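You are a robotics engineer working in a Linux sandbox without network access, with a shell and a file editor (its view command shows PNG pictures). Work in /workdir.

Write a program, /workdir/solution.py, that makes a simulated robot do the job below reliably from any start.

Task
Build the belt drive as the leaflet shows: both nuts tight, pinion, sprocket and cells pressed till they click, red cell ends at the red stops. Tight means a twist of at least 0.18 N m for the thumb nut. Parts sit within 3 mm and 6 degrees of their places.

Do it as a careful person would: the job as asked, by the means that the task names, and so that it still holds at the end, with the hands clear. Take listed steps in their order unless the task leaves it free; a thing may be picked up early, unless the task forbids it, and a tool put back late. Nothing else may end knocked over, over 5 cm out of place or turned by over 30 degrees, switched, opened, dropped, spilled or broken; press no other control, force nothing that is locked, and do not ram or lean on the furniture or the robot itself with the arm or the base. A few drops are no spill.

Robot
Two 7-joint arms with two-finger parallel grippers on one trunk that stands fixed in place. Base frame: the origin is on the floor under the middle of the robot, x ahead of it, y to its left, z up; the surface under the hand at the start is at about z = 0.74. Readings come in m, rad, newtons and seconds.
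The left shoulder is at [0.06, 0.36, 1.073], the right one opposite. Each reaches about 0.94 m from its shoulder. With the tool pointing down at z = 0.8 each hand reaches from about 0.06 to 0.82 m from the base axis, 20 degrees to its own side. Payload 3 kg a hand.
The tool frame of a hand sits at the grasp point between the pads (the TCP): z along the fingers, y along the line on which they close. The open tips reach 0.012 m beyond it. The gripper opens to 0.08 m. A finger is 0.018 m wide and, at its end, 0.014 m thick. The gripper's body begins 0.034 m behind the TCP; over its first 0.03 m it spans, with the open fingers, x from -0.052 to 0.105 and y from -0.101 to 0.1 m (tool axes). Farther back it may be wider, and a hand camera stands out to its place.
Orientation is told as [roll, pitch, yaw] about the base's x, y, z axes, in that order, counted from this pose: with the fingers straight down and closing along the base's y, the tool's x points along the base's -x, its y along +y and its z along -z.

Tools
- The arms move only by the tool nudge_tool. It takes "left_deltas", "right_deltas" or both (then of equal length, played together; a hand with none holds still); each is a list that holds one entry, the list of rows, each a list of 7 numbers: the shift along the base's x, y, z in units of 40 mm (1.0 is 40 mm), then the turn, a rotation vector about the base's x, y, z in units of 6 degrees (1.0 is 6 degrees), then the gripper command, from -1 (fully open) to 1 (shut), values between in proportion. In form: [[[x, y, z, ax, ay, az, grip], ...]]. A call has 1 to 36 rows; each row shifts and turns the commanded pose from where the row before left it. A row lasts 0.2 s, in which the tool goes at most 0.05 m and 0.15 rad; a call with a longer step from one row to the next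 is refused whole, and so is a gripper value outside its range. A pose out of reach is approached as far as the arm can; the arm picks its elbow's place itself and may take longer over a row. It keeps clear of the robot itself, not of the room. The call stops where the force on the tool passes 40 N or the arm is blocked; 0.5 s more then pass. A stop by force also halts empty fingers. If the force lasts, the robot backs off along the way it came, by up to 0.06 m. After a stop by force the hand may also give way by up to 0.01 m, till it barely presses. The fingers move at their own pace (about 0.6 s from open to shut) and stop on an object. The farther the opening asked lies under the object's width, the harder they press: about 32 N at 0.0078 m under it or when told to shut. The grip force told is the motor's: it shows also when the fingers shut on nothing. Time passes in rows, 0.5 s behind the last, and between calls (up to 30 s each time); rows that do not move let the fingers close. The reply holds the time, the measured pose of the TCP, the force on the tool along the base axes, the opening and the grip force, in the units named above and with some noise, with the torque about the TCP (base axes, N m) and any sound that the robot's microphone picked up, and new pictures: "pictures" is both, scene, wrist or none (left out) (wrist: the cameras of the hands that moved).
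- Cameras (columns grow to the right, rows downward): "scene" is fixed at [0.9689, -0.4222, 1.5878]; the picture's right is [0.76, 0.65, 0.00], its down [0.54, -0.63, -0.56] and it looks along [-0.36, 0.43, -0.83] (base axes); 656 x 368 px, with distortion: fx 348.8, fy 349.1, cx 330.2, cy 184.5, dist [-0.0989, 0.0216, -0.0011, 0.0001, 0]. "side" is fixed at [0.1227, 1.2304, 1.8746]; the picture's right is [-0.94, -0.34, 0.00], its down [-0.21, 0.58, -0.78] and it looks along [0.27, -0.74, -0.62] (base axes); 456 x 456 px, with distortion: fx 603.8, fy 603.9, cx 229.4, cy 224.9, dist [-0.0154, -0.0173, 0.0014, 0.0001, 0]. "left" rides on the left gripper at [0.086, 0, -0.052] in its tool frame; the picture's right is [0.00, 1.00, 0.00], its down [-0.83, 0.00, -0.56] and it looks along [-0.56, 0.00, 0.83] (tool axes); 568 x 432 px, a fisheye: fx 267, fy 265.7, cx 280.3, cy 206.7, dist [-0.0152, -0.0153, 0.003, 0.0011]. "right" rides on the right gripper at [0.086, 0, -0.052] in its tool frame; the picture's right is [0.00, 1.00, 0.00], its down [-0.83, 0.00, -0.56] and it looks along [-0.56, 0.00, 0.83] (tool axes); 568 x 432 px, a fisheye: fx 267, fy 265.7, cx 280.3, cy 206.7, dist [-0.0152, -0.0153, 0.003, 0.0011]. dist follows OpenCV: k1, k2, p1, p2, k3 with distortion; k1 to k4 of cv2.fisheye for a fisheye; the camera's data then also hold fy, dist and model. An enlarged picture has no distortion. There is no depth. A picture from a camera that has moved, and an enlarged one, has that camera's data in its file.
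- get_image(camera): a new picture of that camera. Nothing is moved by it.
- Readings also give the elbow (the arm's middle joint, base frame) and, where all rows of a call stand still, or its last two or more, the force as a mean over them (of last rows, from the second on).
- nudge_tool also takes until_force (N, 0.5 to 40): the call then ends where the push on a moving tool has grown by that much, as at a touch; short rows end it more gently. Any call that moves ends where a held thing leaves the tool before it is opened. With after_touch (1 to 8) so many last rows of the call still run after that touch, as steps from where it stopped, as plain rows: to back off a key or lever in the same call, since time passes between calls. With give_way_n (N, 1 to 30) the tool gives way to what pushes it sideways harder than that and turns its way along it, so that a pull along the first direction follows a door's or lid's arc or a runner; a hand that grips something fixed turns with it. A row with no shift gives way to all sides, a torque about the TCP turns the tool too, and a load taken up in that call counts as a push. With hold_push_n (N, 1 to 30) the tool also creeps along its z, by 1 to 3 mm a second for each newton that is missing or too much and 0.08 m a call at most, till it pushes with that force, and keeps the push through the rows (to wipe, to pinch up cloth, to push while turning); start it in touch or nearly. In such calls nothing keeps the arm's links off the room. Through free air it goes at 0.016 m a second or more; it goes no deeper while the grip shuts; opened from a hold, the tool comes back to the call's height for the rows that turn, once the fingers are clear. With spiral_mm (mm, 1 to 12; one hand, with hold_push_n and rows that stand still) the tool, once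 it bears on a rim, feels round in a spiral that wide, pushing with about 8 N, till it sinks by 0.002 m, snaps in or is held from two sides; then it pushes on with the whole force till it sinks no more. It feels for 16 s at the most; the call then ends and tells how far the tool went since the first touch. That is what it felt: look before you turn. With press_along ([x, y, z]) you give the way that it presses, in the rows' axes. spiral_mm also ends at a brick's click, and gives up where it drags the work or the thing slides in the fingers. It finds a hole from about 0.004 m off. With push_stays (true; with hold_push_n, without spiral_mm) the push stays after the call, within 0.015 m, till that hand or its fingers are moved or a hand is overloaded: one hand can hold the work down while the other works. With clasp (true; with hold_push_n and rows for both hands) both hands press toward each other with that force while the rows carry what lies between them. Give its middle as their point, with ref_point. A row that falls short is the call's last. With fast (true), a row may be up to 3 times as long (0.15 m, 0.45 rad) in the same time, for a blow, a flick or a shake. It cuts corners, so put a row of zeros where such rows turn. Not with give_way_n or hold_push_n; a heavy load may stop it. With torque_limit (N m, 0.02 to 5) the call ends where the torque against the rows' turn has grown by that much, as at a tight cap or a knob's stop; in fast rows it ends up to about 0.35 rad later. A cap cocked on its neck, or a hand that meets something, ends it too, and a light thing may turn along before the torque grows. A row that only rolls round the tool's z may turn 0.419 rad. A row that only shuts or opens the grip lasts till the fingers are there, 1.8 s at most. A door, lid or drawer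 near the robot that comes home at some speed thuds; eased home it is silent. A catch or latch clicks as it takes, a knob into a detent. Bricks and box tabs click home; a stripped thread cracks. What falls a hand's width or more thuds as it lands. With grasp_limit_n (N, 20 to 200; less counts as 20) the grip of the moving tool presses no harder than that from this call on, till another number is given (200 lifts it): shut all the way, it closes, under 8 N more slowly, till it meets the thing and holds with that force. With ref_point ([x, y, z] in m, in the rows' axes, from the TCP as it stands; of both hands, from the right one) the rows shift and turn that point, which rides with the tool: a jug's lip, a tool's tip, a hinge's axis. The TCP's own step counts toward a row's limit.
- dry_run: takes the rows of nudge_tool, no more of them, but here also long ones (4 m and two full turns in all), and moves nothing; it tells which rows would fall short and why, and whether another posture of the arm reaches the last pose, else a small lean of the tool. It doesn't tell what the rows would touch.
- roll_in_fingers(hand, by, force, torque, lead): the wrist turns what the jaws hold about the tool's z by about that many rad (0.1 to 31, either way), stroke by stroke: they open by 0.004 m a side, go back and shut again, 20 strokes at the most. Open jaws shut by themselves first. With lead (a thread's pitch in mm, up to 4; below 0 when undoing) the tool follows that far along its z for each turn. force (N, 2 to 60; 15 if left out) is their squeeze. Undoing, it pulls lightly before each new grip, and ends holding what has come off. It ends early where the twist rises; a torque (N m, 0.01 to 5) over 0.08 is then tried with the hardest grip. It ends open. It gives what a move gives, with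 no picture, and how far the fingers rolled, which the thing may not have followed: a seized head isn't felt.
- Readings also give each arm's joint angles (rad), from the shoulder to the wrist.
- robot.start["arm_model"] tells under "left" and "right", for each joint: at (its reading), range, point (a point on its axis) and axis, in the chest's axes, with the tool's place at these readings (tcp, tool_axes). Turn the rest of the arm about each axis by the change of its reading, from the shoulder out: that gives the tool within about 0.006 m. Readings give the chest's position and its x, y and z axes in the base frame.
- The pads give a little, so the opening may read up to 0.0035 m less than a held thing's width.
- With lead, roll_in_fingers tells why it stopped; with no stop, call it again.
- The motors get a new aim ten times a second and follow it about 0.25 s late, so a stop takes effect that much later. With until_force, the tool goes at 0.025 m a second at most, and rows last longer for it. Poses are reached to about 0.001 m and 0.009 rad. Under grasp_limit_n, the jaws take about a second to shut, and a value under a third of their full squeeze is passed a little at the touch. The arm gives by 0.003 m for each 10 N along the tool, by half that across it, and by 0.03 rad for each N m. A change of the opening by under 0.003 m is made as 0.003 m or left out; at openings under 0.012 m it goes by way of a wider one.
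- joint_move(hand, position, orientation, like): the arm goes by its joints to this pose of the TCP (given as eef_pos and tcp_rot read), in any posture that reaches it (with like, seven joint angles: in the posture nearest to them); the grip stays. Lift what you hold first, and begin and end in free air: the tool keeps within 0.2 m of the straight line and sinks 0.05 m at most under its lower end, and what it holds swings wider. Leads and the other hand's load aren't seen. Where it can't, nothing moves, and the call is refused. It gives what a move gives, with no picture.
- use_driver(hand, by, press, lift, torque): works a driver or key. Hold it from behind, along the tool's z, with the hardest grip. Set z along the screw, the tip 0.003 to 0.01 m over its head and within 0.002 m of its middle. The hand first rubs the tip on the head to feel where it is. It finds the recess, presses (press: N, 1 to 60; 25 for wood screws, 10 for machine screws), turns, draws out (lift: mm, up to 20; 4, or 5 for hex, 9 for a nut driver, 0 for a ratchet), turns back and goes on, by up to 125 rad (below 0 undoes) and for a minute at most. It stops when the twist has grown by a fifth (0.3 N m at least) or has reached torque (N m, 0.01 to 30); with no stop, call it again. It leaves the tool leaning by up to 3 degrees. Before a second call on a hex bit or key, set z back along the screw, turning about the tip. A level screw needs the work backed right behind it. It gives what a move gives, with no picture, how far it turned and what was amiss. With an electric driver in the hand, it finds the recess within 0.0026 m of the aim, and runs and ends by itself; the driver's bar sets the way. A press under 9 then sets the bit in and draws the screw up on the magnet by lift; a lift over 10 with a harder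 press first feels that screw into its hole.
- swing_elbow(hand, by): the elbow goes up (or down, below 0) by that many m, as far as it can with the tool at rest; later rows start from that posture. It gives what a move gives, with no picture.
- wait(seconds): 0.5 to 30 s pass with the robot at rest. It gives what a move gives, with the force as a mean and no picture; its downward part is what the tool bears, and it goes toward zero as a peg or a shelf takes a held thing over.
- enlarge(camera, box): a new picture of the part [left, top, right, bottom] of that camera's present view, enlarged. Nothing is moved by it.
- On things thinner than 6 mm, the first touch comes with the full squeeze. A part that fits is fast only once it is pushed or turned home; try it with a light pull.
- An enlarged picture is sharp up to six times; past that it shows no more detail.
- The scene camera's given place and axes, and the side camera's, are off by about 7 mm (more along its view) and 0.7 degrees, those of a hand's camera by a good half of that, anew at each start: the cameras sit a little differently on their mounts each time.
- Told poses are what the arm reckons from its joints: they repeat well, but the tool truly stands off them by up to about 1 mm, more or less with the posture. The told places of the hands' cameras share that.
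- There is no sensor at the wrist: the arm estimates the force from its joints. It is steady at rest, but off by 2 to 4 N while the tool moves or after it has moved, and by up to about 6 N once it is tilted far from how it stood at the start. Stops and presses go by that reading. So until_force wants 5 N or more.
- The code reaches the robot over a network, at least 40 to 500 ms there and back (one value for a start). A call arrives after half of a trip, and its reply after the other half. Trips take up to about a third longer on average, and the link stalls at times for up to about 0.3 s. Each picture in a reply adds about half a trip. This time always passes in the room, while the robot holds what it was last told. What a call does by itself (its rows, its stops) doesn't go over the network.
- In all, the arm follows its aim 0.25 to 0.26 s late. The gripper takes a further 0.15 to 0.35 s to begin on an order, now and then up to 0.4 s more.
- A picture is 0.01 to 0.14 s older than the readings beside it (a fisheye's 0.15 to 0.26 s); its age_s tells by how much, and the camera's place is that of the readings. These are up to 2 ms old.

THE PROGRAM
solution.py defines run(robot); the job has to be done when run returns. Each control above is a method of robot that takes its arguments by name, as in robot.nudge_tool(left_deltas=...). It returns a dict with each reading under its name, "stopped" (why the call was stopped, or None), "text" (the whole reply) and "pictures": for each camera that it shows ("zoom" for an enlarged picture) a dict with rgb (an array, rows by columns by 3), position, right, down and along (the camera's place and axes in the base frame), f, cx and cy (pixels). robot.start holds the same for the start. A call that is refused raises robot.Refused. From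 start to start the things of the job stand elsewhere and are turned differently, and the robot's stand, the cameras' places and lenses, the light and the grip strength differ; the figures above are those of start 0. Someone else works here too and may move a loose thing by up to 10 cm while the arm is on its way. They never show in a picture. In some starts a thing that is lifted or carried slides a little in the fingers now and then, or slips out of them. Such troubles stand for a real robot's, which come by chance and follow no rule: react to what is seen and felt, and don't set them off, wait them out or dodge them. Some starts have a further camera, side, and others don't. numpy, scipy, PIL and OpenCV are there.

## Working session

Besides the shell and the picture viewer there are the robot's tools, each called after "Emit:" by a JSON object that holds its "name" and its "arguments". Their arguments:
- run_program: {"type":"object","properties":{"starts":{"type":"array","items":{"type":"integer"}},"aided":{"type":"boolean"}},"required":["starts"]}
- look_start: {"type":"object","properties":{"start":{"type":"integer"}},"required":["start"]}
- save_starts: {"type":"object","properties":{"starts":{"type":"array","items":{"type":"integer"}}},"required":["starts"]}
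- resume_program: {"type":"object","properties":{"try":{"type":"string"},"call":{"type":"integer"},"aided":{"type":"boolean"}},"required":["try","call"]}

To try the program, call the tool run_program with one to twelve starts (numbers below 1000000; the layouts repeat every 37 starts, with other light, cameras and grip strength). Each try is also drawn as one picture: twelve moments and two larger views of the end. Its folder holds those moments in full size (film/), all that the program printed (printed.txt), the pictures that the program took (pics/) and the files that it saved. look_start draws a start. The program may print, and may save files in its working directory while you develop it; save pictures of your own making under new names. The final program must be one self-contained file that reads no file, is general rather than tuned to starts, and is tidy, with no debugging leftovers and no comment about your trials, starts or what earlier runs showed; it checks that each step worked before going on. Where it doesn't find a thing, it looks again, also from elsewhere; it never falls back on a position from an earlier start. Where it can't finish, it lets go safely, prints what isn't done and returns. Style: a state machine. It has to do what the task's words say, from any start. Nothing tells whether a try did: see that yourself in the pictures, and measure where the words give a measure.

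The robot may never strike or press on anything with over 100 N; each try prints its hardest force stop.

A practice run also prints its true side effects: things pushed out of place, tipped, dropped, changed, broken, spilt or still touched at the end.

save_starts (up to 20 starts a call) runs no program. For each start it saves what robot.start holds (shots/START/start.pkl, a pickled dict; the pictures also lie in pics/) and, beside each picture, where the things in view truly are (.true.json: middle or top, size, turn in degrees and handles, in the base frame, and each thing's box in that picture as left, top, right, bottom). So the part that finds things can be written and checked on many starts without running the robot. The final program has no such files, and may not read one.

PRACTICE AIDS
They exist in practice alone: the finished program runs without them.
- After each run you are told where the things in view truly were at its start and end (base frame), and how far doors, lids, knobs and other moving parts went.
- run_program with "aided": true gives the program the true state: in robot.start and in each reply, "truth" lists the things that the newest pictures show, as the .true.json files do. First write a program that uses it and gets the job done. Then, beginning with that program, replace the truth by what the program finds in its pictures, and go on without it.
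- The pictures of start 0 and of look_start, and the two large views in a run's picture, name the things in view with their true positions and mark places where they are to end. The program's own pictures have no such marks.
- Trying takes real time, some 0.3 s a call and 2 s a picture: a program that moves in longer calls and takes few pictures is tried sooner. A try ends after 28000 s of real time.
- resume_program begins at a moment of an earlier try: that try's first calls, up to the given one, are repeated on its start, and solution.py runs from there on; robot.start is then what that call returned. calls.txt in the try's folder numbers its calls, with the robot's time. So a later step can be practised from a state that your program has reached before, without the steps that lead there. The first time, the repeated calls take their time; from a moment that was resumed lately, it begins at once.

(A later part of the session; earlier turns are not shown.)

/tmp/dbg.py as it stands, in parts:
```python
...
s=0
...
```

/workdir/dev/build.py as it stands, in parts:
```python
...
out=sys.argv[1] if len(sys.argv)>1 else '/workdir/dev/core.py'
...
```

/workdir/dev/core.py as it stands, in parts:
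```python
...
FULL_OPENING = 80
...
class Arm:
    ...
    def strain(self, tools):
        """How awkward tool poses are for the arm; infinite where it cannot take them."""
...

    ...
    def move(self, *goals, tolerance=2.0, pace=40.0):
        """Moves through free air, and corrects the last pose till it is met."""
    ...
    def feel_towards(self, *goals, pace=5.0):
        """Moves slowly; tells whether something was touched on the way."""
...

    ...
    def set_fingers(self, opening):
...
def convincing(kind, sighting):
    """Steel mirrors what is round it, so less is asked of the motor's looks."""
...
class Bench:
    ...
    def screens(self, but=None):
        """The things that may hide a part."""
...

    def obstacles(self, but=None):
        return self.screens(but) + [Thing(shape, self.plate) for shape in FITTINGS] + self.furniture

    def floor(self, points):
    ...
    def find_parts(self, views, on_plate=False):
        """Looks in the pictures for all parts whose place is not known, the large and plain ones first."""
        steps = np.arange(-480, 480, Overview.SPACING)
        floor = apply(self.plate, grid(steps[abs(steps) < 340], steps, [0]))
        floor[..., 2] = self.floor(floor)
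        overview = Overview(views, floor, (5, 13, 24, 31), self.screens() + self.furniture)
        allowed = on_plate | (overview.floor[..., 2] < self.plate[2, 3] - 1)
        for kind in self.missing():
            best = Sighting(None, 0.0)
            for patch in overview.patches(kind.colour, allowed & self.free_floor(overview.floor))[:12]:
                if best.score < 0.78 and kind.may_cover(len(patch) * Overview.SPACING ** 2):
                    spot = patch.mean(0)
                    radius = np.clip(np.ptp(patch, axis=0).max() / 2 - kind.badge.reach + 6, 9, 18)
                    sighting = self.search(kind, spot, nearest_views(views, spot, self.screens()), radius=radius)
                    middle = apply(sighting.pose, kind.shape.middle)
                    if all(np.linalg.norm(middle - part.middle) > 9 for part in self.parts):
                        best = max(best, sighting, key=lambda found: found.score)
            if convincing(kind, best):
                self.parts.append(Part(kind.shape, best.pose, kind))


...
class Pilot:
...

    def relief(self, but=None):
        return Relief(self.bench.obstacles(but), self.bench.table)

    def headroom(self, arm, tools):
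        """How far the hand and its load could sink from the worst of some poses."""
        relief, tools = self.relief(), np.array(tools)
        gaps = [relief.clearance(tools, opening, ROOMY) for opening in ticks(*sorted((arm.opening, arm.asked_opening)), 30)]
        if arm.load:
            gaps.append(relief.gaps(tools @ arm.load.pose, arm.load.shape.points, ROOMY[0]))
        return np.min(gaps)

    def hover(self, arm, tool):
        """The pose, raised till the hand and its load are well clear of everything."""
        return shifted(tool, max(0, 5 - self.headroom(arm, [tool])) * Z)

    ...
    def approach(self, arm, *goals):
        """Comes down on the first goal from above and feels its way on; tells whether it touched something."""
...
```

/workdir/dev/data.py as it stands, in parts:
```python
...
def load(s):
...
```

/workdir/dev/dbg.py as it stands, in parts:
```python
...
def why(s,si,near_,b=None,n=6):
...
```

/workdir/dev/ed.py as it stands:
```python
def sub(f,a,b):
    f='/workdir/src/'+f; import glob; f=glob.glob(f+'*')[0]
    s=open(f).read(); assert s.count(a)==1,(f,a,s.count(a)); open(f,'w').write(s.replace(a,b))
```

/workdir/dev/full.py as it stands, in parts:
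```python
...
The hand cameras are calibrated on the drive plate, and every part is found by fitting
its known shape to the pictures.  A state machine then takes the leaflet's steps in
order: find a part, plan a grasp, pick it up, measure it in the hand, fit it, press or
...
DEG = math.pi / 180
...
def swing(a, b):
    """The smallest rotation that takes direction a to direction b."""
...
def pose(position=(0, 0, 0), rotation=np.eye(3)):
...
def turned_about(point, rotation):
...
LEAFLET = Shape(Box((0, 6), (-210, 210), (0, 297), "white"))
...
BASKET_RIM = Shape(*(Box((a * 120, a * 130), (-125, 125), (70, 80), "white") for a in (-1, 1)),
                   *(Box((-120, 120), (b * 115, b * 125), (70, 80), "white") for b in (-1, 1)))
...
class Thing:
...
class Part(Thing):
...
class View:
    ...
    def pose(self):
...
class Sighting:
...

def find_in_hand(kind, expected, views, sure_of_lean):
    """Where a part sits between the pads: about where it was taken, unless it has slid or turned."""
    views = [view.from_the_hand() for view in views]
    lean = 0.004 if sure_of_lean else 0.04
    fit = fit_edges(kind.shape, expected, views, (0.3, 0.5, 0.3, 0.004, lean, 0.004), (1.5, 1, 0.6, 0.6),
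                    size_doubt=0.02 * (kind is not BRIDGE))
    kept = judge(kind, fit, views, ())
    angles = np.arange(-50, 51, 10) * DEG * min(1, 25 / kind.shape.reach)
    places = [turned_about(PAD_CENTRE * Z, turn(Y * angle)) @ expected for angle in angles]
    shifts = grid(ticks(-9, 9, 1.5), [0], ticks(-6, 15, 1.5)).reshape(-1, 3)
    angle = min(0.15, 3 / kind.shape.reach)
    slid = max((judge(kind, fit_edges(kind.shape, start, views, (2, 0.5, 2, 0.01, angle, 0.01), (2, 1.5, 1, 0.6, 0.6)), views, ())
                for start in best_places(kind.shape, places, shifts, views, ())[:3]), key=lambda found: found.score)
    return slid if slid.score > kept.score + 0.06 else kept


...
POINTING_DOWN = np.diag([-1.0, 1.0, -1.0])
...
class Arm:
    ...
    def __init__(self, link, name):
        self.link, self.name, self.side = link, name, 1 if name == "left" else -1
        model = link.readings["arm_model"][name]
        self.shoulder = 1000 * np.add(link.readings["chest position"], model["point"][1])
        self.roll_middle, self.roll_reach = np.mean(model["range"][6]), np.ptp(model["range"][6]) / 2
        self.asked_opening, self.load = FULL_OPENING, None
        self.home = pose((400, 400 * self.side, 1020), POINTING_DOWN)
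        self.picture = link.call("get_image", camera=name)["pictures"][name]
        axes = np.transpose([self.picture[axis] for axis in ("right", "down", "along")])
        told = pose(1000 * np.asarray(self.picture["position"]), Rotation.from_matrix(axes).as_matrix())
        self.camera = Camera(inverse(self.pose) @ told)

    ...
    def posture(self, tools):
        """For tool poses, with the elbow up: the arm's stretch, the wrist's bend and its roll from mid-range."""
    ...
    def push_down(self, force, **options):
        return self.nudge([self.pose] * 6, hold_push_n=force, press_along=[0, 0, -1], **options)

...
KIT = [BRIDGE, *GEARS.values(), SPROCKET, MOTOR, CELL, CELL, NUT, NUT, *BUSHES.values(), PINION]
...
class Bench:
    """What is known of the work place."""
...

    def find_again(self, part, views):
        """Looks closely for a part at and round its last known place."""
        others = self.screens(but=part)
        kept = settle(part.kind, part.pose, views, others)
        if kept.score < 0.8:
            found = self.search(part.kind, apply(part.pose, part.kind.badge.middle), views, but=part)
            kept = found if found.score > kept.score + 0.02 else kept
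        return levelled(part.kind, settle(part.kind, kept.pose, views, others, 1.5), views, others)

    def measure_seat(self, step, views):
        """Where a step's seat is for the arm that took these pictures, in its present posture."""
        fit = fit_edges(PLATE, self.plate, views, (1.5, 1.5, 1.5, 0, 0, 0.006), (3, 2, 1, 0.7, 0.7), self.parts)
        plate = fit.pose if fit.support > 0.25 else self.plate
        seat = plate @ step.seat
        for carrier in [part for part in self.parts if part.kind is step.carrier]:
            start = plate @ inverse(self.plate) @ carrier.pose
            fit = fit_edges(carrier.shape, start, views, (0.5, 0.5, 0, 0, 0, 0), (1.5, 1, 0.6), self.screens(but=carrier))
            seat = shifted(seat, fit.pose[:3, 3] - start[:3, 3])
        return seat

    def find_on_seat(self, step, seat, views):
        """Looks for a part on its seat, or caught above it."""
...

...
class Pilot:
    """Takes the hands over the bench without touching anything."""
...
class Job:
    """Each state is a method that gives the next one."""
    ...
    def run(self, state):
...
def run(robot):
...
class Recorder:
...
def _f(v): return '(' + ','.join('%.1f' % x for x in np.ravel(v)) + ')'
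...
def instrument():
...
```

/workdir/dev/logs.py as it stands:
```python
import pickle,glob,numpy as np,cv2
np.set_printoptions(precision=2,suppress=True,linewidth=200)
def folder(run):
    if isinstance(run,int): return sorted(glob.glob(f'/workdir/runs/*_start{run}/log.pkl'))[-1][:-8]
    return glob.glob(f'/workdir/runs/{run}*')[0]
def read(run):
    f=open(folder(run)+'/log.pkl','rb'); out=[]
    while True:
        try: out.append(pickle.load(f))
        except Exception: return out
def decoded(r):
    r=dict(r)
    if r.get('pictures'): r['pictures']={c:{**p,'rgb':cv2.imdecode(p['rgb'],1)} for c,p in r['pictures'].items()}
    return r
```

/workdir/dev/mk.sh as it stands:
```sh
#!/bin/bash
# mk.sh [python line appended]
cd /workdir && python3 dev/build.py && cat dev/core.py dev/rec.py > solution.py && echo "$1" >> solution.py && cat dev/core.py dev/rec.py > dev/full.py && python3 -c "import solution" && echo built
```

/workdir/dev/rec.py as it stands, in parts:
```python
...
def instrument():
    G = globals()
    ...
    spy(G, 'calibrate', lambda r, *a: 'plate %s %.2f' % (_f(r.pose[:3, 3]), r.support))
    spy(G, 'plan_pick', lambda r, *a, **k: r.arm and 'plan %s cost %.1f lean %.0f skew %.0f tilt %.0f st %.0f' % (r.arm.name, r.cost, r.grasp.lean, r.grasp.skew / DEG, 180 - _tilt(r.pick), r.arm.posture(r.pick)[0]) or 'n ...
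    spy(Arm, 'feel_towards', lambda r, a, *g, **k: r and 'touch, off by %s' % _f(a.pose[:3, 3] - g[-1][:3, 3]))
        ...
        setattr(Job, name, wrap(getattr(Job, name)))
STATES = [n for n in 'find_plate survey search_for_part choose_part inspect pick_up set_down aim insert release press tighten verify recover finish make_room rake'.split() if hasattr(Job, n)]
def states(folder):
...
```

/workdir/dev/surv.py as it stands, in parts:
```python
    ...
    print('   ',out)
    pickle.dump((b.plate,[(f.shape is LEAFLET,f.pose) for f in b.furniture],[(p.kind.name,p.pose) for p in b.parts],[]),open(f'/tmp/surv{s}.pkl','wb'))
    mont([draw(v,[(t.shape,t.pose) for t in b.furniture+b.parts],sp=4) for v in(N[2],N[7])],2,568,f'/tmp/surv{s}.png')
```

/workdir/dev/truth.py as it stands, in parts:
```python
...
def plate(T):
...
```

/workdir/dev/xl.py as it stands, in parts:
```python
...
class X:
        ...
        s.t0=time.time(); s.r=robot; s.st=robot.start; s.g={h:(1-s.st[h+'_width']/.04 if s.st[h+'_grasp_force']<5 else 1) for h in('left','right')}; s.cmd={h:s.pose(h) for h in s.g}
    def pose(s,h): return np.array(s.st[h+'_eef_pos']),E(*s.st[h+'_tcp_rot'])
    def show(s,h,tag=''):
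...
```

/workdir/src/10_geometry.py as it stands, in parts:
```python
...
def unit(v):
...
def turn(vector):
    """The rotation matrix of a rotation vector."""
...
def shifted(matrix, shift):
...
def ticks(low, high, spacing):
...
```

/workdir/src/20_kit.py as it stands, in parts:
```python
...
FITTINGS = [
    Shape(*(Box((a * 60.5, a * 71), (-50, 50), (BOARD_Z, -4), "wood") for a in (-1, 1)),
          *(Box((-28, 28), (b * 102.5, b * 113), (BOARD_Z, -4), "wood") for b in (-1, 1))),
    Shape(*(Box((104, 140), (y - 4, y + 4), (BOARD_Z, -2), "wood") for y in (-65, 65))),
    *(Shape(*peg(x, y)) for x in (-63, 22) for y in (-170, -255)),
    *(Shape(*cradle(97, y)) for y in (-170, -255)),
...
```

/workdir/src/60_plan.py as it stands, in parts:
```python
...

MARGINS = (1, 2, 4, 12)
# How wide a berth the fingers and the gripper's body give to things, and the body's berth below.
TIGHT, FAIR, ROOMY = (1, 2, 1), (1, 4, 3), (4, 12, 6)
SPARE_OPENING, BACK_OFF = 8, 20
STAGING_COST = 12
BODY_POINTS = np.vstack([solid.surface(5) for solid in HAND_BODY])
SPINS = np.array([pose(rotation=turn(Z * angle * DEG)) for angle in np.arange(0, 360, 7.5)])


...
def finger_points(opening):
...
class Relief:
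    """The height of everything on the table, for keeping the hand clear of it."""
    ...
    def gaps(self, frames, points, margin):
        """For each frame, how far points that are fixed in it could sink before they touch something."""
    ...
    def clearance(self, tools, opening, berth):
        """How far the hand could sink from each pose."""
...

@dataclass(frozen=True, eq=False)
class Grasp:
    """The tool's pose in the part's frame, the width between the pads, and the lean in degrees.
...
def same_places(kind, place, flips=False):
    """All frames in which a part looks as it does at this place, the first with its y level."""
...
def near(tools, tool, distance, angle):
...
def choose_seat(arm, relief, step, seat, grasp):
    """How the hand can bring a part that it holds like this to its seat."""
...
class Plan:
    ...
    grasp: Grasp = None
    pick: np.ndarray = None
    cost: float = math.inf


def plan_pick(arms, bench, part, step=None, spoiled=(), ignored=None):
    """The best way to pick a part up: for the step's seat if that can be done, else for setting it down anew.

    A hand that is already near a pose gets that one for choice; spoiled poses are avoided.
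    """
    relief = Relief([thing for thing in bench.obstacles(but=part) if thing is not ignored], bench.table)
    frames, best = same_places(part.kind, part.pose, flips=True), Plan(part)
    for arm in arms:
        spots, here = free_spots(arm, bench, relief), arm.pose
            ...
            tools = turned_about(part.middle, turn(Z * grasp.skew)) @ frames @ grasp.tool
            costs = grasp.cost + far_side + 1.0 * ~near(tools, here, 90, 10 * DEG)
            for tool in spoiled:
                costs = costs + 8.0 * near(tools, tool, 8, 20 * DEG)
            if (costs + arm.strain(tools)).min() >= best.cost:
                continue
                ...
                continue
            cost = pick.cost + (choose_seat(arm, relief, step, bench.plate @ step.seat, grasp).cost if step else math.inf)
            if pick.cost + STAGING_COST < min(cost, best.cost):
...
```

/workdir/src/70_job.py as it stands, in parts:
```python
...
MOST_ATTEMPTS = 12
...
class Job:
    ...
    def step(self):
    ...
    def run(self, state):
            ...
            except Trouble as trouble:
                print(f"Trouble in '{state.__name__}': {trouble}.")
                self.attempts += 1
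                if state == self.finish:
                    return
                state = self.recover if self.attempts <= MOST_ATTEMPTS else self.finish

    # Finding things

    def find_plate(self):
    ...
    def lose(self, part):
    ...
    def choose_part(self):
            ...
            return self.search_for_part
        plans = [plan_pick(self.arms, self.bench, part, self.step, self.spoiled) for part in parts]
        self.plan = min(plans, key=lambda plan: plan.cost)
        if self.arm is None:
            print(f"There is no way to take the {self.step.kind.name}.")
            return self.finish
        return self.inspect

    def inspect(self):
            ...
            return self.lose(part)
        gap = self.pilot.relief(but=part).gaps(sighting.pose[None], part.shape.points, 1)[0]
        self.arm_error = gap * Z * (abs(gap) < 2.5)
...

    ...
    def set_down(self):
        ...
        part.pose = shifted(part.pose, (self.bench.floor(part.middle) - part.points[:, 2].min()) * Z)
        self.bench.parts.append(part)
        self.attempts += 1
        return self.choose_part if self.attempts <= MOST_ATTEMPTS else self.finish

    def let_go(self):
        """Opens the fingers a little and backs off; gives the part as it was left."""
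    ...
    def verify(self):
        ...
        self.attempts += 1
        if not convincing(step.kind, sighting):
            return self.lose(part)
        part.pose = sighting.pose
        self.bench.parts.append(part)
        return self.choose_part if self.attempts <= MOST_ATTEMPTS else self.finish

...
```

```bash
cd /workdir/dev && cat > smoke.py <<'E'
import sys,os; os.makedirs('/tmp/smoke',exist_ok=True)
from logs import *
import full; from full import *
from full import _f
s=int(sys.argv[1]); L=read(s) if len(sys.argv)<3 else read(sys.argv[2])
class Sim:
    Refused=KeyError
    def __init__(s):
        s.start=decoded(L[0][2]); s.r=dict(s.start); s.job=None; s.t=0; s.minclear=[]
        s.pic={h:decoded(next(r for n,k,r,*_ in L if n=='get_image' and k['camera']==h))['pictures'][h] for h in('left','right')}
        s.zoom=decoded(next(r for n,k,r,*_ in L if n=='enlarge'))['pictures']['zoom']
    def rep(s,**k): s.r['time_s']=s.t; return {**s.r,'stopped':None,'text':'','pictures':{},**k}
    def get_image(s,camera): return s.rep(pictures={camera:s.pic[camera]})
    def enlarge(s,camera,box): return s.rep(pictures={'zoom':s.zoom})
    def roll_in_fingers(s,hand,**k):
        s.r[hand+'_eef_pos']=np.array(s.r[hand+'_eef_pos'])-(0,0,.0055); return s.rep(text='stopped: torque asked for')
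    def nudge_tool(s,**k):
        for h,a in zip(('left','right'),s.job.arms):
            if h+'_deltas' in k:
                rows=np.array(k[h+'_deltas'][0]); assert 1<=len(rows)<=36; s.t+=.2*len(rows)+.8
                for r in rows:
                    assert np.linalg.norm(r[:3])*40<=50 and np.linalg.norm(r[3:6])*6*DEG<=.15 and abs(r[6])<=1,r
                    s.r[h+'_eef_pos']=np.array(s.r[h+'_eef_pos'])+r[:3]*.04
                    s.r[h+'_tcp_rot']=(Rotation.from_rotvec(r[3:6]*6*DEG)*Rotation.from_euler('xyz',s.r[h+'_tcp_rot'])).as_euler('xyz')
                    T=pose(s.r[h+'_eef_pos']*1e3,Rotation.from_euler('xyz',s.r[h+'_tcp_rot']).as_matrix()@POINTING_DOWN); st,be,ro=a.posture(T)
                    if st>718 or abs(ro)>163*DEG: print('!!! reach',_f(T[:3,3]),round(st),round(ro/DEG))
                j=list(s.r[h+'_joint angles']); j[6]=ro+a.roll_middle; s.r[h+'_joint angles']=j
                s.r[h+'_width']=(1-r[6])*.04 if r[6]<1 else s.job.plan.grasp.width/1e3-.001
        return s.rep(text='heard: snap' if k.get('hold_push_n',0)>15 else '')
def fake(owner,name,f):
    real=owner[name] if isinstance(owner,dict) else getattr(owner,name)
    def g(*a,**k):
        if not done.get(name): real(*a,**k); done[name]=1
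        return f(*a,**k)
    owner.__setitem__(name,g) if isinstance(owner,dict) else setattr(owner,name,g)
done={}
fake(Bench,'find_again',lambda b,p,v:Sighting(p.pose,.9)); fake(Bench,'find_on_seat',lambda b,st,seat,v:Sighting(seat,.9)); fake(Bench,'measure_seat',lambda b,st,v:b.plate@st.seat)
fake(vars(full),'find_in_hand',lambda k,e,*a:Sighting(e,.9))
os.chdir('/tmp/smoke'); sim=Sim(); rec=Recorder(sim); rec.put=lambda *a:0; instrument(); job=sim.job=Job(rec)
P,F,parts,log=pickle.load(open(f'/tmp/surv{s}.pkl','rb')); b=Bench(P); K={k.name:k for k in KIT}
b.furniture=[Thing(LEAFLET if l else BASKET_RIM,p) for l,p in F]; b.parts=[Part(K[n].shape,p,K[n]) for n,p in parts]; b.surveyed=True
for p in b.parts:
    if p.pose[2,2]>.99: p.pose=turned_about(p.middle,swing(p.pose[:3,2],Z))@p.pose
job.bench=b; job.pilot=Pilot(job.arms,b); job.run(job.choose_part); print(sim.t,rec.n,time.process_time())
E
python3 surv.py 0 && python3 smoke.py 0 2>&1 | grep -v "seen\|seat\|in hand" | tr '\n' ' ' | cut -c1-5000
```

```text
0 [ 2.9   3.81 32.39]    []
[2] choose_part t0       plan right cost 22.8 lean inf skew 0 tilt 45 st 673       no plan [2] inspect t0       plan right cost 20.3 lean inf skew 0 tilt 45 st 674 [7] pick_up t11 [12] aim t18 [12] set_down t18 [17] choose_part t31       no plan       plan right cost 1.4 lean 90 skew 0 tilt 0 st 535 [17] inspect t31       plan right cost 0.4 lean 90 skew 0 tilt 0 st 535 [21] pick_up t38 [26] aim t45 [32] insert t50 [37] release t58 [39] press t61       push 20 {} z 797.3 clicks 1  [45] verify t74 Done: press the first cell in. [50] choose_part t78       no plan There is no way to take the cell. [50] finish t78 Not done: press the second cell in. Not done: set the motor in its well. Not done: press the pinion on. Not done: put the white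 bush on. Not done: put the yellow bush on. Not done: put the blue bush on. Not done: put the white gear on. Not done: put the yellow gear on. Not done: put the blue gear on. Not done: put the bridge on. Not done: tighten the first nut. Not done: tighten the second nut. Not done: press the sprocket on. 81.6 51 5.776701381 
```

```bash
cd /workdir/dev && python3 - <<'E'
from dbg import *
why(0,0,(219,-223),n=8)
E
python3 smoke.py 17 2>&1 | grep -v "seen\|seat\|in hand\|Done\|push" | tr '\n' ' ' | tr -s ' '| cut -c1-5000
```

```text
== 0 cell [ 218.24 -224.07  -14.  ] [ 0.07  1.   -0.  ] furn [array([223.75, -49.1 , -17.  ]), array([ 118.73, -486.44,  -21.  ])] []
r [13.  0. 25.] inf 0 tilt 45 st 662 ro   -6 fing 0.8 body 1.7 at [-21. 101. -34.] [ 162.59 -321.11    4.46]
r [13.  4. 25.] inf 0 tilt 45 st 664 ro   -8 fing 0.0 body 4.3 at [-21. 101. -34.] [ 165.41 -321.32    7.29]
r [13.  0. 25.] inf 0 tilt 38 st 668 ro  -58 fing -0.1 body 7.6 at [-21. 101. -34.] [ 165.39 -321.32   10.58]
r [13. -4. 25.] inf 0 tilt 38 st 666 ro  -54 fing -0.6 body 5.6 at [-21. 101. -34.] [ 162.23 -321.08    8.15]
r [13. -4. 25.] inf 0 tilt 15 st 707 ro   67 fing -0.7 body 14.0 at [106. -14. -34.] [  99.1  -228.99    3.  ]
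r [13. -4. 25.] inf 0 tilt 23 st 689 ro   73 fing 1.6 body -1.6 at [106. -14. -34.] [  97.91 -228.9   -12.6 ]
r [13. -4. 25.] inf 0 tilt 45 st 661 ro   -4 fing -2.0 body -0.8 at [-52. -16. -46.] [ 138.38 -201.91  -11.8 ]
r [13.  4. 25.] inf 0 tilt 38 st 670 ro  -61 fing -2.9 body 9.6 at [106. -14. -34.] [ 277.79 -214.59   90.33]
[2] choose_part t0 plan right cost 8.3 lean 80 skew -20 tilt 7 st 670 plan right cost 3.7 lean 100 skew 0 tilt 8 st 663 [2] inspect t0 plan right cost 2.7 lean 100 skew 0 tilt 8 st 662 [7] pick_up t9 [12] aim t16 [18] insert t26 [23] release t33 [25] press t36 [31] verify t49 [36] choose_part t53 plan right cost 6.1 lean 80 skew -20 tilt 7 st 670 [36] inspect t53 plan right cost 5.1 lean 80 skew -20 tilt 7 st 669 [40] pick_up t59 [45] aim t67 [51] insert t76 [56] release t83 [58] press t86 [64] verify t99 [69] choose_part t103 plan left cost 4.0 lean 0 skew 0 tilt 0 st 537 [69] inspect t103 plan left cost 3.0 lean 0 skew 0 tilt 0 st 536 [74] pick_up t115 [79] aim t122 [85] insert t129 [90] release t137 [92] verify t140 [97] choose_part t144 plan left cost 1.2 lean 10 skew 0 tilt 10 st 499 [97] inspect t144 plan left cost 0.2 lean 10 skew 0 tilt 10 st 499 [101] pick_up t150 [106] aim t157 [112] insert t163 [117] release t171 [120] verify t176 [125] choose_part t180 plan left cost 11.8 lean -50 skew 20 tilt 33 st 514 [125] inspect t180 plan left cost 10.8 lean -50 skew 20 tilt 33 st 514 [129] pick_up t186 [134] aim t193 Traceback (most recent call last): File "/workdir/dev/smoke.py", line 44, in <module> job.bench=b; job.pilot=Pilot(job.arms,b); job.run(job.choose_part); print(sim.t,rec.n,time.process_time()) ~~~~~~~^^^^^^^^^^^^^^^^^ File "/workdir/dev/full.py", line 1503, in run state = state() File "/workdir/dev/full.py", line 1862, in g return f(job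) File "/workdir/dev/full.py", line 1674, in aim views += self.pilot.close_views(arm, [place], around) ~~~~~~~~~~~~~~~~~~~~~~^^^^^^^^^^^^^^^^^^^^^^ File "/workdir/dev/full.py", line 1446, in close_views self.travel(arm, vantage) ~~~~~~~~~~~^^^^^^^^^^^^^^ File "/workdir/dev/full.py", line 1427, in travel self.fly(arm, goal, tolerance) ~~~~~~~~^^^^^^^^^^^^^^^^^^^^^^ File "/workdir/dev/full.py", line 1417, in fly arm.move(*corners, goal, tolerance=tolerance) ~~~~~~~~^^^^^^^^^^^^^^^^^^^^^^^^^^^^^^^^^^^^^ File "/workdir/dev/full.py", line 941, in move reply = self.nudge(self.route(goals, pace)) File "/workdir/dev/full.py", line 928, in nudge reply = self.link.call("nudge_tool", **{f"{self.name}_deltas": [rows[first:first + 36]]}, **options) File "/workdir/dev/full.py", line 810, in call reply = getattr(self.robot, control)(**arguments) File "/workdir/dev/full.py", line 1812, in call r = getattr(s.robot, name)(**k); s.n += 1; s.put(name, k, r); return r File "/workdir/dev/smoke.py", line 26, in nudge_tool if st>718 or abs(ro)>163*DEG: print('!!! reach',_f(T[:3,3]),round(st),round(ro/DEG)) ~~~~~^^^^ TypeError: type numpy.ndarray doesn't define __round__ method 
```

```bash
cd /workdir/dev && python3 - <<'E'
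from ed import sub
s=open('/workdir/src/60_plan.py').read()
a=s.index('MARGINS = '); b=s.index('@dataclass(frozen=True, eq=False)\nclass Grasp')
rel=s[a:b]
consts='''SPARE_OPENING, BACK_OFF = 8, 20
STAGING_COST = 12
'''
spins='''SPINS = np.array([pose(rotation=turn(Z * angle * DEG)) for angle in np.arange(0, 360, 7.5)])
'''
rel=rel.replace(consts,'').replace(spins,'')
open('/workdir/src/53_relief.py','w').write('# ---------------------------------------------------------------------------- clearances\n\n'+rel)
open('/workdir/src/60_plan.py','w').write(s[:a]+consts.replace('STAGING_COST = 12','STAGING_COST, SHOVING_COST = 12, 20')+spins+'\n\n'+s[b:])
sub('55','''    def obstacles(self, but=None):
        return self.screens(but) + [Thing(shape, self.plate) for shape in FITTINGS] + self.furniture
''','''    def relief(self, but=None):
        return Relief(self.screens(but) + [Thing(shape, self.plate) for shape in FITTINGS] + self.furniture, self.table)

    def put_down(self, part, place):
        """Notes a part's place, set onto what lies close under it; gives the shift that this took."""
        part.pose = place
        lowest = part.points[part.points[:, 2] < part.points[:, 2].min() + 1]
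        gap = self.relief(but=part).gaps(pose()[None], lowest, 1)[0]
        shift = -gap * Z * (abs(gap) < 3.5)
        part.pose = shifted(place, shift)
        if part not in self.parts:
            self.parts.append(part)
        return shift
''')
sub('55','''                self.parts.append(Part(kind.shape, best.pose, kind))''','''                self.put_down(Part(kind.shape, best.pose, kind), best.pose)''')
sub('65','''    def relief(self, but=None):
        return Relief(self.bench.obstacles(but), self.bench.table)

''','')
sub('65','self.relief(), np','self.bench.relief(), np')
s=open('/workdir/src/70_job.py').read().replace('self.pilot.relief(','self.bench.relief('); open('/workdir/src/70_job.py','w').write(s)
sub('60','''    pick: np.ndarray = None
    cost: float = math.inf


def plan_pick(arms, bench, part, step=None, spoiled=(), ignored=None):''','''    pick: np.ndarray = None
    cost: float = math.inf
    shove: np.ndarray = None


def plan_pick(arms, bench, part, step, spoiled=()):''')
sub('60','''    relief = Relief([thing for thing in bench.obstacles(but=part) if thing is not ignored], bench.table)
    frames, best = same_places(part.kind, part.pose, flips=True), Plan(part)
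''','''    relief, frames, best = bench.relief(but=part), same_places(part.kind, part.pose, flips=True), Plan(part)
''')
sub('60','''            costs = grasp.cost + far_side + 1.0 * ~near(tools, here, 90, 10 * DEG)
            for tool in spoiled:
                costs = costs + 8.0 * near(tools, tool, 8, 20 * DEG)
''','''            costs = grasp.cost + far_side + reluctance(tools, here, spoiled)
''')
sub('60','''    """The best way to pick a part up: for its seat if that can be done, else for setting it down anew.

    A hand that is already near a pose gets that one for choice; spoiled poses are left out.
    """
''','''    """The best way to pick a part up: for its seat if that can be done, else for setting it down anew."""
''')
sub('60','''@dataclass
class Choice:''','''def reluctance(tools, here, spoiled):
    """A hand prefers poses near its present one, and avoids those at which something went wrong."""
    return 1.0 * ~near(tools, here, 110, 10 * DEG) + sum(8.0 * near(tools, tool, 8, 20 * DEG) for tool in spoiled)


@dataclass
class Choice:''')
sub('60','''(choose_seat(arm, relief, step, bench.plate @ step.seat, grasp).cost if step else math.inf)''','''choose_seat(arm, relief, step, bench.plate @ step.seat, grasp).cost''')
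open('/workdir/src/60_plan.py','a').write('''def shoving_poses(part, way, opening):
    """Poses at which a fingertip stands just behind a part, square to the way in which it is to go."""
    tips = finger_points(opening)
    tips = tips[(tips[:, 2] > -9) & ((tips[:, 1] > 0) | (opening == 0))]
    aside, points, tools = np.cross(Z, way), part.points, []
    for quarter, lean, roll in itertools.product(range(4), (0, 15, -15, 30, -30, 42, -42), (0, 12, -12, 22, -22)):
        attitude = turn(Z * (math.atan2(way[1], way[0]) + quarter * 90 * DEG)) @ turn(Y * lean * DEG) @ turn(X * roll * DEG)
        turned = tips @ (attitude @ POINTING_DOWN).T
        low = turned[turned[:, 2] < turned[:, 2].min() + 10]
        position = (way * ((points @ way).min() - 4 - (low @ way).max()) + aside * (part.middle - low.mean(0)) @ aside * aside
                    + Z * (points[:, 2].min() + 3 - low[:, 2].min()))
        tools += [pose(position + offset * aside, attitude @ POINTING_DOWN) for offset in (0, 5, -5)]
    return np.array(tools)


def plan_shove(arms, bench, part, step, spoiled=()):
    """The best way to push a cramped part, with a fingertip, to where it can be taken."""
    relief, with_part, best, start = bench.relief(but=part), bench.relief(), Plan(part), part.pose
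    core = part.shape.points + 2.5 * unit(part.shape.middle - part.shape.points)
    heading = math.atan2(start[1, 2], start[0, 2])
    for eighth, distance in itertools.product(range(8), (40, 75)):
        way = turn(Z * (heading + eighth * 45 * DEG)) @ X
        shifts = ticks(0, distance + 4, 6)[:, None] * way
        if relief.gaps(np.array([shifted(start, shift) for shift in shifts[1:]]), core, 1).min() < -1:
            continue
        plans = []
        for arm, opening in itertools.product(arms, (0, FULL_OPENING)):
            tools = shoving_poses(part, way, opening)
            costs = SHOVING_COST + 2 * (eighth % 2) + np.tile((0, 1, 1), len(tools) // 3) + reluctance(tools, arm.pose, spoiled)
            costs += np.maximum(arm.strain(tools), arm.strain(pose(shifts[-1]) @ tools))
            for index in np.argsort(costs)[:np.sum(costs < best.cost)]:
                if with_part.clearance(tools[index][None], opening, FAIR)[0] > 0 and relief.clearance(
                        np.array([shifted(tools[index], shift) for shift in shifts]), opening, FAIR).min() > 0:
                    plans.append(Plan(part, arm, Grasp(None, opening, 0), tools[index], costs[index], shifts[-1]))
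                    break
        if plans:
            plan = min(plans, key=lambda plan: plan.cost)
            part.pose = shifted(start, distance * way)
            part.pose = shifted(part.pose, -relief.gaps(part.pose[None], part.shape.points, 1)[0] * Z)
            plan.cost += plan_pick([plan.arm], bench, part, step).cost / 2
            part.pose = start
            best = min(best, plan, key=lambda plan: plan.cost)
    return best


def plan_for(arms, bench, parts, step, spoiled):
    """The best plan for any of some parts."""
    plans = [plan_pick(arms, bench, part, step, spoiled) for part in parts]
    if min(plan.cost for plan in plans) > SHOVING_COST + 3:
        plans += [plan_shove(arms, bench, part, step, spoiled) for part in parts]
    return min(plans, key=lambda plan: plan.cost)


''')
sub('60','aside * (part.middle - low.mean(0)) @ aside * aside','aside * np.dot(part.middle - low.mean(0), aside)')
sub('70','''        plans = [plan_pick(self.arms, self.bench, part, self.step, self.spoiled) for part in parts]
        self.plan = min(plans, key=lambda plan: plan.cost)
        if self.arm is None:
            print(f"There is no way to take the {self.step.kind.name}.")
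            return self.finish
        return self.inspect
''','''        plan = plan_for(self.arms, self.bench, parts, self.step, self.spoiled)
        if plan.arm is None:
            print(f"There seems to be no way to take the {self.step.kind.name}.")
            return self.lose(plan.part)
        self.plan = plan
        return self.inspect
''')
sub('70','''        gap = self.bench.relief(but=part).gaps(sighting.pose[None], part.shape.points, 1)[0]
        self.arm_error = gap * Z * (abs(gap) < 2.5)
        part.pose, self.searches = shifted(sighting.pose, -self.arm_error), 0
        plan = plan_pick([arm], self.bench, part, self.step, self.spoiled)
        if plan.cost > self.plan.cost + 4 or not near(plan.pick, self.plan.pick, 30, 30 * DEG):
            self.attempts += 1
            return self.choose_part if self.attempts <= MOST_ATTEMPTS else self.finish
        self.plan = plan
        return self.pick_up
''','''        self.arm_error, self.searches = -self.bench.put_down(part, sighting.pose), 0
        plan = plan_for([arm], self.bench, [part], self.step, self.spoiled)
        if plan.cost > self.plan.cost + 4 or not near(plan.pick, self.plan.pick, 30, 30 * DEG):
            return self.again(self.choose_part)
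        self.plan = plan
        return self.pick_up if plan.shove is None else self.shove

    def shove(self):
        """Pushes a cramped part out into the open."""
        arm, part, start = self.arm, self.plan.part, shifted(self.plan.pick, self.arm_error)
        self.spoiled.append(self.plan.pick)
        arm.set_fingers(self.plan.grasp.width + 1)
        if not self.pilot.approach(arm, start):
            arm.feel_towards(shifted(start, self.plan.shove), pace=3)
        part.pose = shifted(part.pose, (arm.pose[:3, 3] - start[:3, 3]) * (1, 1, 0))
        arm.move(shifted(arm.pose, 25 * Z - 4 * unit(self.plan.shove)), pace=8)
        return self.again(self.lose(part))
''')
sub('70','''                print(f"Trouble in '{state.__name__}': {trouble}.")
                self.attempts += 1
                if state == self.finish:
                    return
                state = self.recover if self.attempts <= MOST_ATTEMPTS else self.finish
''','''                print(f"Trouble in '{state.__name__}': {trouble}.")
                state = None if state == self.finish else self.again(self.recover)

    def again(self, state):
        """Counts a further attempt at the present step."""
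        self.attempts += 1
        return state if self.attempts <= MOST_ATTEMPTS else self.finish
''')
sub('70','''        self.bench.parts.append(part)
        self.attempts += 1
        return self.choose_part if self.attempts <= MOST_ATTEMPTS else self.finish

    def let_go''','''        self.bench.parts.append(part)
        return self.again(self.choose_part)

    def let_go''')
sub('70','''        self.attempts += 1
        if not convincing(step.kind, sighting):
            return self.lose(part)
        part.pose = sighting.pose
        self.bench.parts.append(part)
        return self.choose_part if self.attempts <= MOST_ATTEMPTS else self.finish
''','''        if not convincing(step.kind, sighting):
            return self.again(self.lose(part))
        self.bench.put_down(part, sighting.pose)
        return self.again(self.choose_part)
''')
E
sed -i 's/round(st),round(ro\/DEG)/int(st),int(ro\/DEG)/' smoke.py
sed -i "s/make_room rake/shove/; s/spy(G, 'plan_pick', lambda r, \*a, \*\*k: r.arm and 'plan %s cost/spy(G, 'plan_for', lambda r, *a, **k: r.arm and ('' if r.shove is None else 'SHOVE ' + _f(r.shove) + ' open %d ' % r.grasp.width) + 'plan %s cost/" rec.py
python3 - <<'E'
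s=open('/workdir/dev/smoke.py').read()
s=s.replace("done={}\n","done={}\nJob.lose=lambda j,p:j.choose_part\n").replace("job.bench=b;","[b.put_down(p,p.pose) for p in b.parts]; job.bench=b;")
open('/workdir/dev/smoke.py','w').write(s)
E
./mk.sh; for s in 0 9 17 24; do python3 smoke.py $s 2>&1 | grep "plan\|!!!\|Not\|Trouble\|Error\|line\|^[0-9]" | tr '\n' ';' | tr -s ' '| sed 's/skew 0 //g; s/plan //g; s/cost //g' | cut -c1-2500; echo; done
```

```text
built
 File "/workdir/dev/smoke.py", line 45, in <module>; File "/workdir/dev/full.py", line 1513, in run; File "/workdir/dev/full.py", line 1872, in g; File "/workdir/dev/full.py", line 1592, in choose_part; plans = [plan_pick(self.arms, self.bench, part, self.step, self.spoiled) for part in parts]; File "/workdir/dev/full.py", line 1383, in plan_pick;NameError: name 'reluctance' is not defined;

 File "/workdir/dev/smoke.py", line 45, in <module>; File "/workdir/dev/full.py", line 1513, in run; File "/workdir/dev/full.py", line 1872, in g; File "/workdir/dev/full.py", line 1592, in choose_part; plans = [plan_pick(self.arms, self.bench, part, self.step, self.spoiled) for part in parts]; File "/workdir/dev/full.py", line 1383, in plan_pick;NameError: name 'reluctance' is not defined;

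 File "/workdir/dev/smoke.py", line 45, in <module>; File "/workdir/dev/full.py", line 1513, in run; File "/workdir/dev/full.py", line 1872, in g; File "/workdir/dev/full.py", line 1592, in choose_part; plans = [plan_pick(self.arms, self.bench, part, self.step, self.spoiled) for part in parts]; File "/workdir/dev/full.py", line 1383, in plan_pick;NameError: name 'reluctance' is not defined;

 File "/workdir/dev/smoke.py", line 45, in <module>; File "/workdir/dev/full.py", line 1513, in run; File "/workdir/dev/full.py", line 1872, in g; File "/workdir/dev/full.py", line 1592, in choose_part; plans = [plan_pick(self.arms, self.bench, part, self.step, self.spoiled) for part in parts]; File "/workdir/dev/full.py", line 1383, in plan_pick;NameError: name 'reluctance' is not defined;
Traceback (most recent call last):
  File "<stdin>", line 55, in <module>
  File "/workdir/dev/ed.py", line 3, in sub
    s=open(f).read(); assert s.count(a)==1,(f,a,s.count(a)); open(f,'w').write(s.replace(a,b))
                             ^^^^^^^^^^^^^
AssertionError: ('/workdir/src/60_plan.py', '    """The best way to pick a part up: for its seat if that can be done, else for setting it down anew.\n\n    A hand that is already near a pose gets that one for choice; spoiled poses are left out.\n    """\n', 0)
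```

```bash
cd /workdir/dev && python3 - <<'E'
from ed import sub
sub('60','''    """The best way to pick a part up: for the step's seat if that can be done, else for setting it down anew.

    A hand that is already near a pose gets that one for choice; spoiled poses are avoided.
    """
''','''    """The best way to pick a part up: for its seat if that can be done, else for setting it down anew."""
''')
sub('60','''@dataclass
class Choice:''','''def reluctance(tools, here, spoiled):
    """A hand prefers poses near its present one, and avoids those at which something went wrong."""
    return 1.0 * ~near(tools, here, 110, 10 * DEG) + sum(8.0 * near(tools, tool, 8, 20 * DEG) for tool in spoiled)


@dataclass
class Choice:''')
sub('60','''(choose_seat(arm, relief, step, bench.plate @ step.seat, grasp).cost if step else math.inf)''','''choose_seat(arm, relief, step, bench.plate @ step.seat, grasp).cost''')
open('/workdir/src/60_plan.py','a').write('''def shoving_poses(part, way, opening):
    """Poses at which a fingertip stands just behind a part, square to the way in which it is to go."""
    tips = finger_points(opening)
    tips = tips[(tips[:, 2] > -9) & ((tips[:, 1] > 0) | (opening == 0))]
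    aside, points, tools = np.cross(Z, way), part.points, []
    for quarter, lean, roll in itertools.product(range(4), (0, 15, -15, 30, -30, 42, -42), (0, 12, -12, 22, -22)):
        attitude = turn(Z * (math.atan2(way[1], way[0]) + quarter * 90 * DEG)) @ turn(Y * lean * DEG) @ turn(X * roll * DEG)
        turned = tips @ (attitude @ POINTING_DOWN).T
        low = turned[turned[:, 2] < turned[:, 2].min() + 10]
        position = (way * ((points @ way).min() - 4 - (low @ way).max()) + aside * np.dot(part.middle - low.mean(0), aside)
                    + Z * (points[:, 2].min() + 3 - low[:, 2].min()))
        tools += [pose(position + offset * aside, attitude @ POINTING_DOWN) for offset in (0, 5, -5)]
    return np.array(tools)


def plan_shove(arms, bench, part, step, spoiled=()):
    """The best way to push a cramped part, with a fingertip, to where it can be taken."""
    relief, with_part, best, start = bench.relief(but=part), bench.relief(), Plan(part), part.pose
    core = part.shape.points + 2.5 * unit(part.shape.middle - part.shape.points)
    heading = math.atan2(start[1, 2], start[0, 2])
    for eighth, distance in itertools.product(range(8), (40, 75)):
        way = turn(Z * (heading + eighth * 45 * DEG)) @ X
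        shifts = ticks(0, distance + 4, 6)[:, None] * way
        if relief.gaps(np.array([shifted(start, shift) for shift in shifts[1:]]), core, 1).min() < -1:
            continue
        plans = []
        for arm, opening in itertools.product(arms, (0, FULL_OPENING)):
            tools = shoving_poses(part, way, opening)
            costs = SHOVING_COST + 2 * (eighth % 2) + np.tile((0, 1, 1), len(tools) // 3) + reluctance(tools, arm.pose, spoiled)
            costs += np.maximum(arm.strain(tools), arm.strain(pose(shifts[-1]) @ tools))
            for index in np.argsort(costs)[:np.sum(costs < best.cost)]:
                if with_part.clearance(tools[index][None], opening, FAIR)[0] > 0 and relief.clearance(
                        np.array([shifted(tools[index], shift) for shift in shifts]), opening, FAIR).min() > 0:
                    plans.append(Plan(part, arm, Grasp(None, opening, 0), tools[index], costs[index], shifts[-1]))
                    break
        if plans:
            plan = min(plans, key=lambda plan: plan.cost)
            part.pose = shifted(start, distance * way)
            part.pose = shifted(part.pose, -relief.gaps(part.pose[None], part.shape.points, 1)[0] * Z)
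            plan.cost += plan_pick([plan.arm], bench, part, step).cost / 2
            part.pose = start
            best = min(best, plan, key=lambda plan: plan.cost)
    return best


def plan_for(arms, bench, parts, step, spoiled):
    """The best plan for any of some parts."""
    plans = [plan_pick(arms, bench, part, step, spoiled) for part in parts]
    if min(plan.cost for plan in plans) > SHOVING_COST + 3:
        plans += [plan_shove(arms, bench, part, step, spoiled) for part in parts]
    return min(plans, key=lambda plan: plan.cost)


''')
sub('70','''        plans = [plan_pick(self.arms, self.bench, part, self.step, self.spoiled) for part in parts]
        self.plan = min(plans, key=lambda plan: plan.cost)
        if self.arm is None:
            print(f"There is no way to take the {self.step.kind.name}.")
            return self.finish
        return self.inspect
''','''        plan = plan_for(self.arms, self.bench, parts, self.step, self.spoiled)
        if plan.arm is None:
            print(f"There seems to be no way to take the {self.step.kind.name}.")
            return self.lose(plan.part)
        self.plan = plan
        return self.inspect
''')
sub('70','''        gap = self.bench.relief(but=part).gaps(sighting.pose[None], part.shape.points, 1)[0]
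        self.arm_error = gap * Z * (abs(gap) < 2.5)
        part.pose, self.searches = shifted(sighting.pose, -self.arm_error), 0
        plan = plan_pick([arm], self.bench, part, self.step, self.spoiled)
        if plan.cost > self.plan.cost + 4 or not near(plan.pick, self.plan.pick, 30, 30 * DEG):
            self.attempts += 1
            return self.choose_part if self.attempts <= MOST_ATTEMPTS else self.finish
        self.plan = plan
        return self.pick_up
''','''        self.arm_error, self.searches = -self.bench.put_down(part, sighting.pose), 0
        plan = plan_for([arm], self.bench, [part], self.step, self.spoiled)
        if plan.cost > self.plan.cost + 4 or not near(plan.pick, self.plan.pick, 30, 30 * DEG):
            return self.again(self.choose_part)
        self.plan = plan
        return self.pick_up if plan.shove is None else self.shove

    def shove(self):
        """Pushes a cramped part out into the open."""
        arm, part, start = self.arm, self.plan.part, shifted(self.plan.pick, self.arm_error)
        self.spoiled.append(self.plan.pick)
        arm.set_fingers(self.plan.grasp.width + 1)
        if not self.pilot.approach(arm, start):
            arm.feel_towards(shifted(start, self.plan.shove), pace=3)
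        part.pose = shifted(part.pose, (arm.pose[:3, 3] - start[:3, 3]) * (1, 1, 0))
        arm.move(shifted(arm.pose, 25 * Z - 4 * unit(self.plan.shove)), pace=8)
        return self.again(self.lose(part))
''')
sub('70','''                print(f"Trouble in '{state.__name__}': {trouble}.")
                self.attempts += 1
                if state == self.finish:
                    return
                state = self.recover if self.attempts <= MOST_ATTEMPTS else self.finish
''','''                print(f"Trouble in '{state.__name__}': {trouble}.")
                state = None if state == self.finish else self.again(self.recover)

    def again(self, state):
        """Counts a further attempt at the present step."""
        self.attempts += 1
        return state if self.attempts <= MOST_ATTEMPTS else self.finish
''')
sub('70','''        self.bench.parts.append(part)
        self.attempts += 1
        return self.choose_part if self.attempts <= MOST_ATTEMPTS else self.finish

    def let_go''','''        self.bench.parts.append(part)
        return self.again(self.choose_part)

    def let_go''')
sub('70','''        self.attempts += 1
        if not convincing(step.kind, sighting):
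            return self.lose(part)
        part.pose = sighting.pose
        self.bench.parts.append(part)
        return self.choose_part if self.attempts <= MOST_ATTEMPTS else self.finish
''','''        if not convincing(step.kind, sighting):
            return self.again(self.lose(part))
        self.bench.put_down(part, sighting.pose)
        return self.again(self.choose_part)
''')
E
./mk.sh; for s in 0 9 17 24; do python3 smoke.py $s 2>&1 | grep "plan\|!!!\|Not\|Trouble\|Error\|line\|^[0-9]" | tr '\n' ';' | tr -s ' '| sed 's/skew 0 //g; s/plan //g; s/cost //g' | cut -c1-2000; echo; done
```

```text
built
 right 22.8 lean inf tilt 45 st 673; right 21.8 lean inf tilt 45 st 673; right 1.4 lean 90 tilt 0 st 535; right 0.4 lean 90 tilt 0 st 535; right 23.4 lean inf tilt 45 st 663; right 22.4 lean inf tilt 45 st 663; right 1.2 lean 90 tilt 0 st 535; right 0.2 lean 90 tilt 0 st 535; left 2.6 lean 0 tilt 0 st 454; left 1.6 lean 0 tilt 0 st 454; left 1.2 lean 10 tilt 10 st 498; left 0.2 lean 10 tilt 10 st 498; left 2.8 lean 0 tilt 0 st 513; left 1.8 lean 0 tilt 0 st 513; left 2.5 lean 0 tilt 0 st 648; left 1.5 lean 0 tilt 0 st 648; left 2.2 lean 0 tilt 0 st 643; left 1.2 lean 0 tilt 0 st 643; right 1.6 lean -10 tilt 10 st 561; right 0.6 lean -10 tilt 10 st 561; right 1.2 lean -10 tilt 10 st 669; right 0.2 lean -10 tilt 10 st 669; right 1.4 lean 10 tilt 7 st 416; right 0.4 lean 10 tilt 7 st 416; right 7.9 lean 40 tilt 40 st 678; right 6.9 lean 40 tilt 40 st 678; left 1.0 lean 0 tilt 0 st 635; left 0.0 lean 0 tilt 0 st 635; left 1.0 lean 0 tilt 0 st 571; left 0.0 lean 0 tilt 0 st 571; right 1.2 lean 0 tilt 0 st 434; right 0.2 lean 0 tilt 0 st 434;585.6000000000004 431 22.593752887;
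Still running in the background as job /tmp/bash_jobs.1000/6ae52d2244cf (pid 4122).
```

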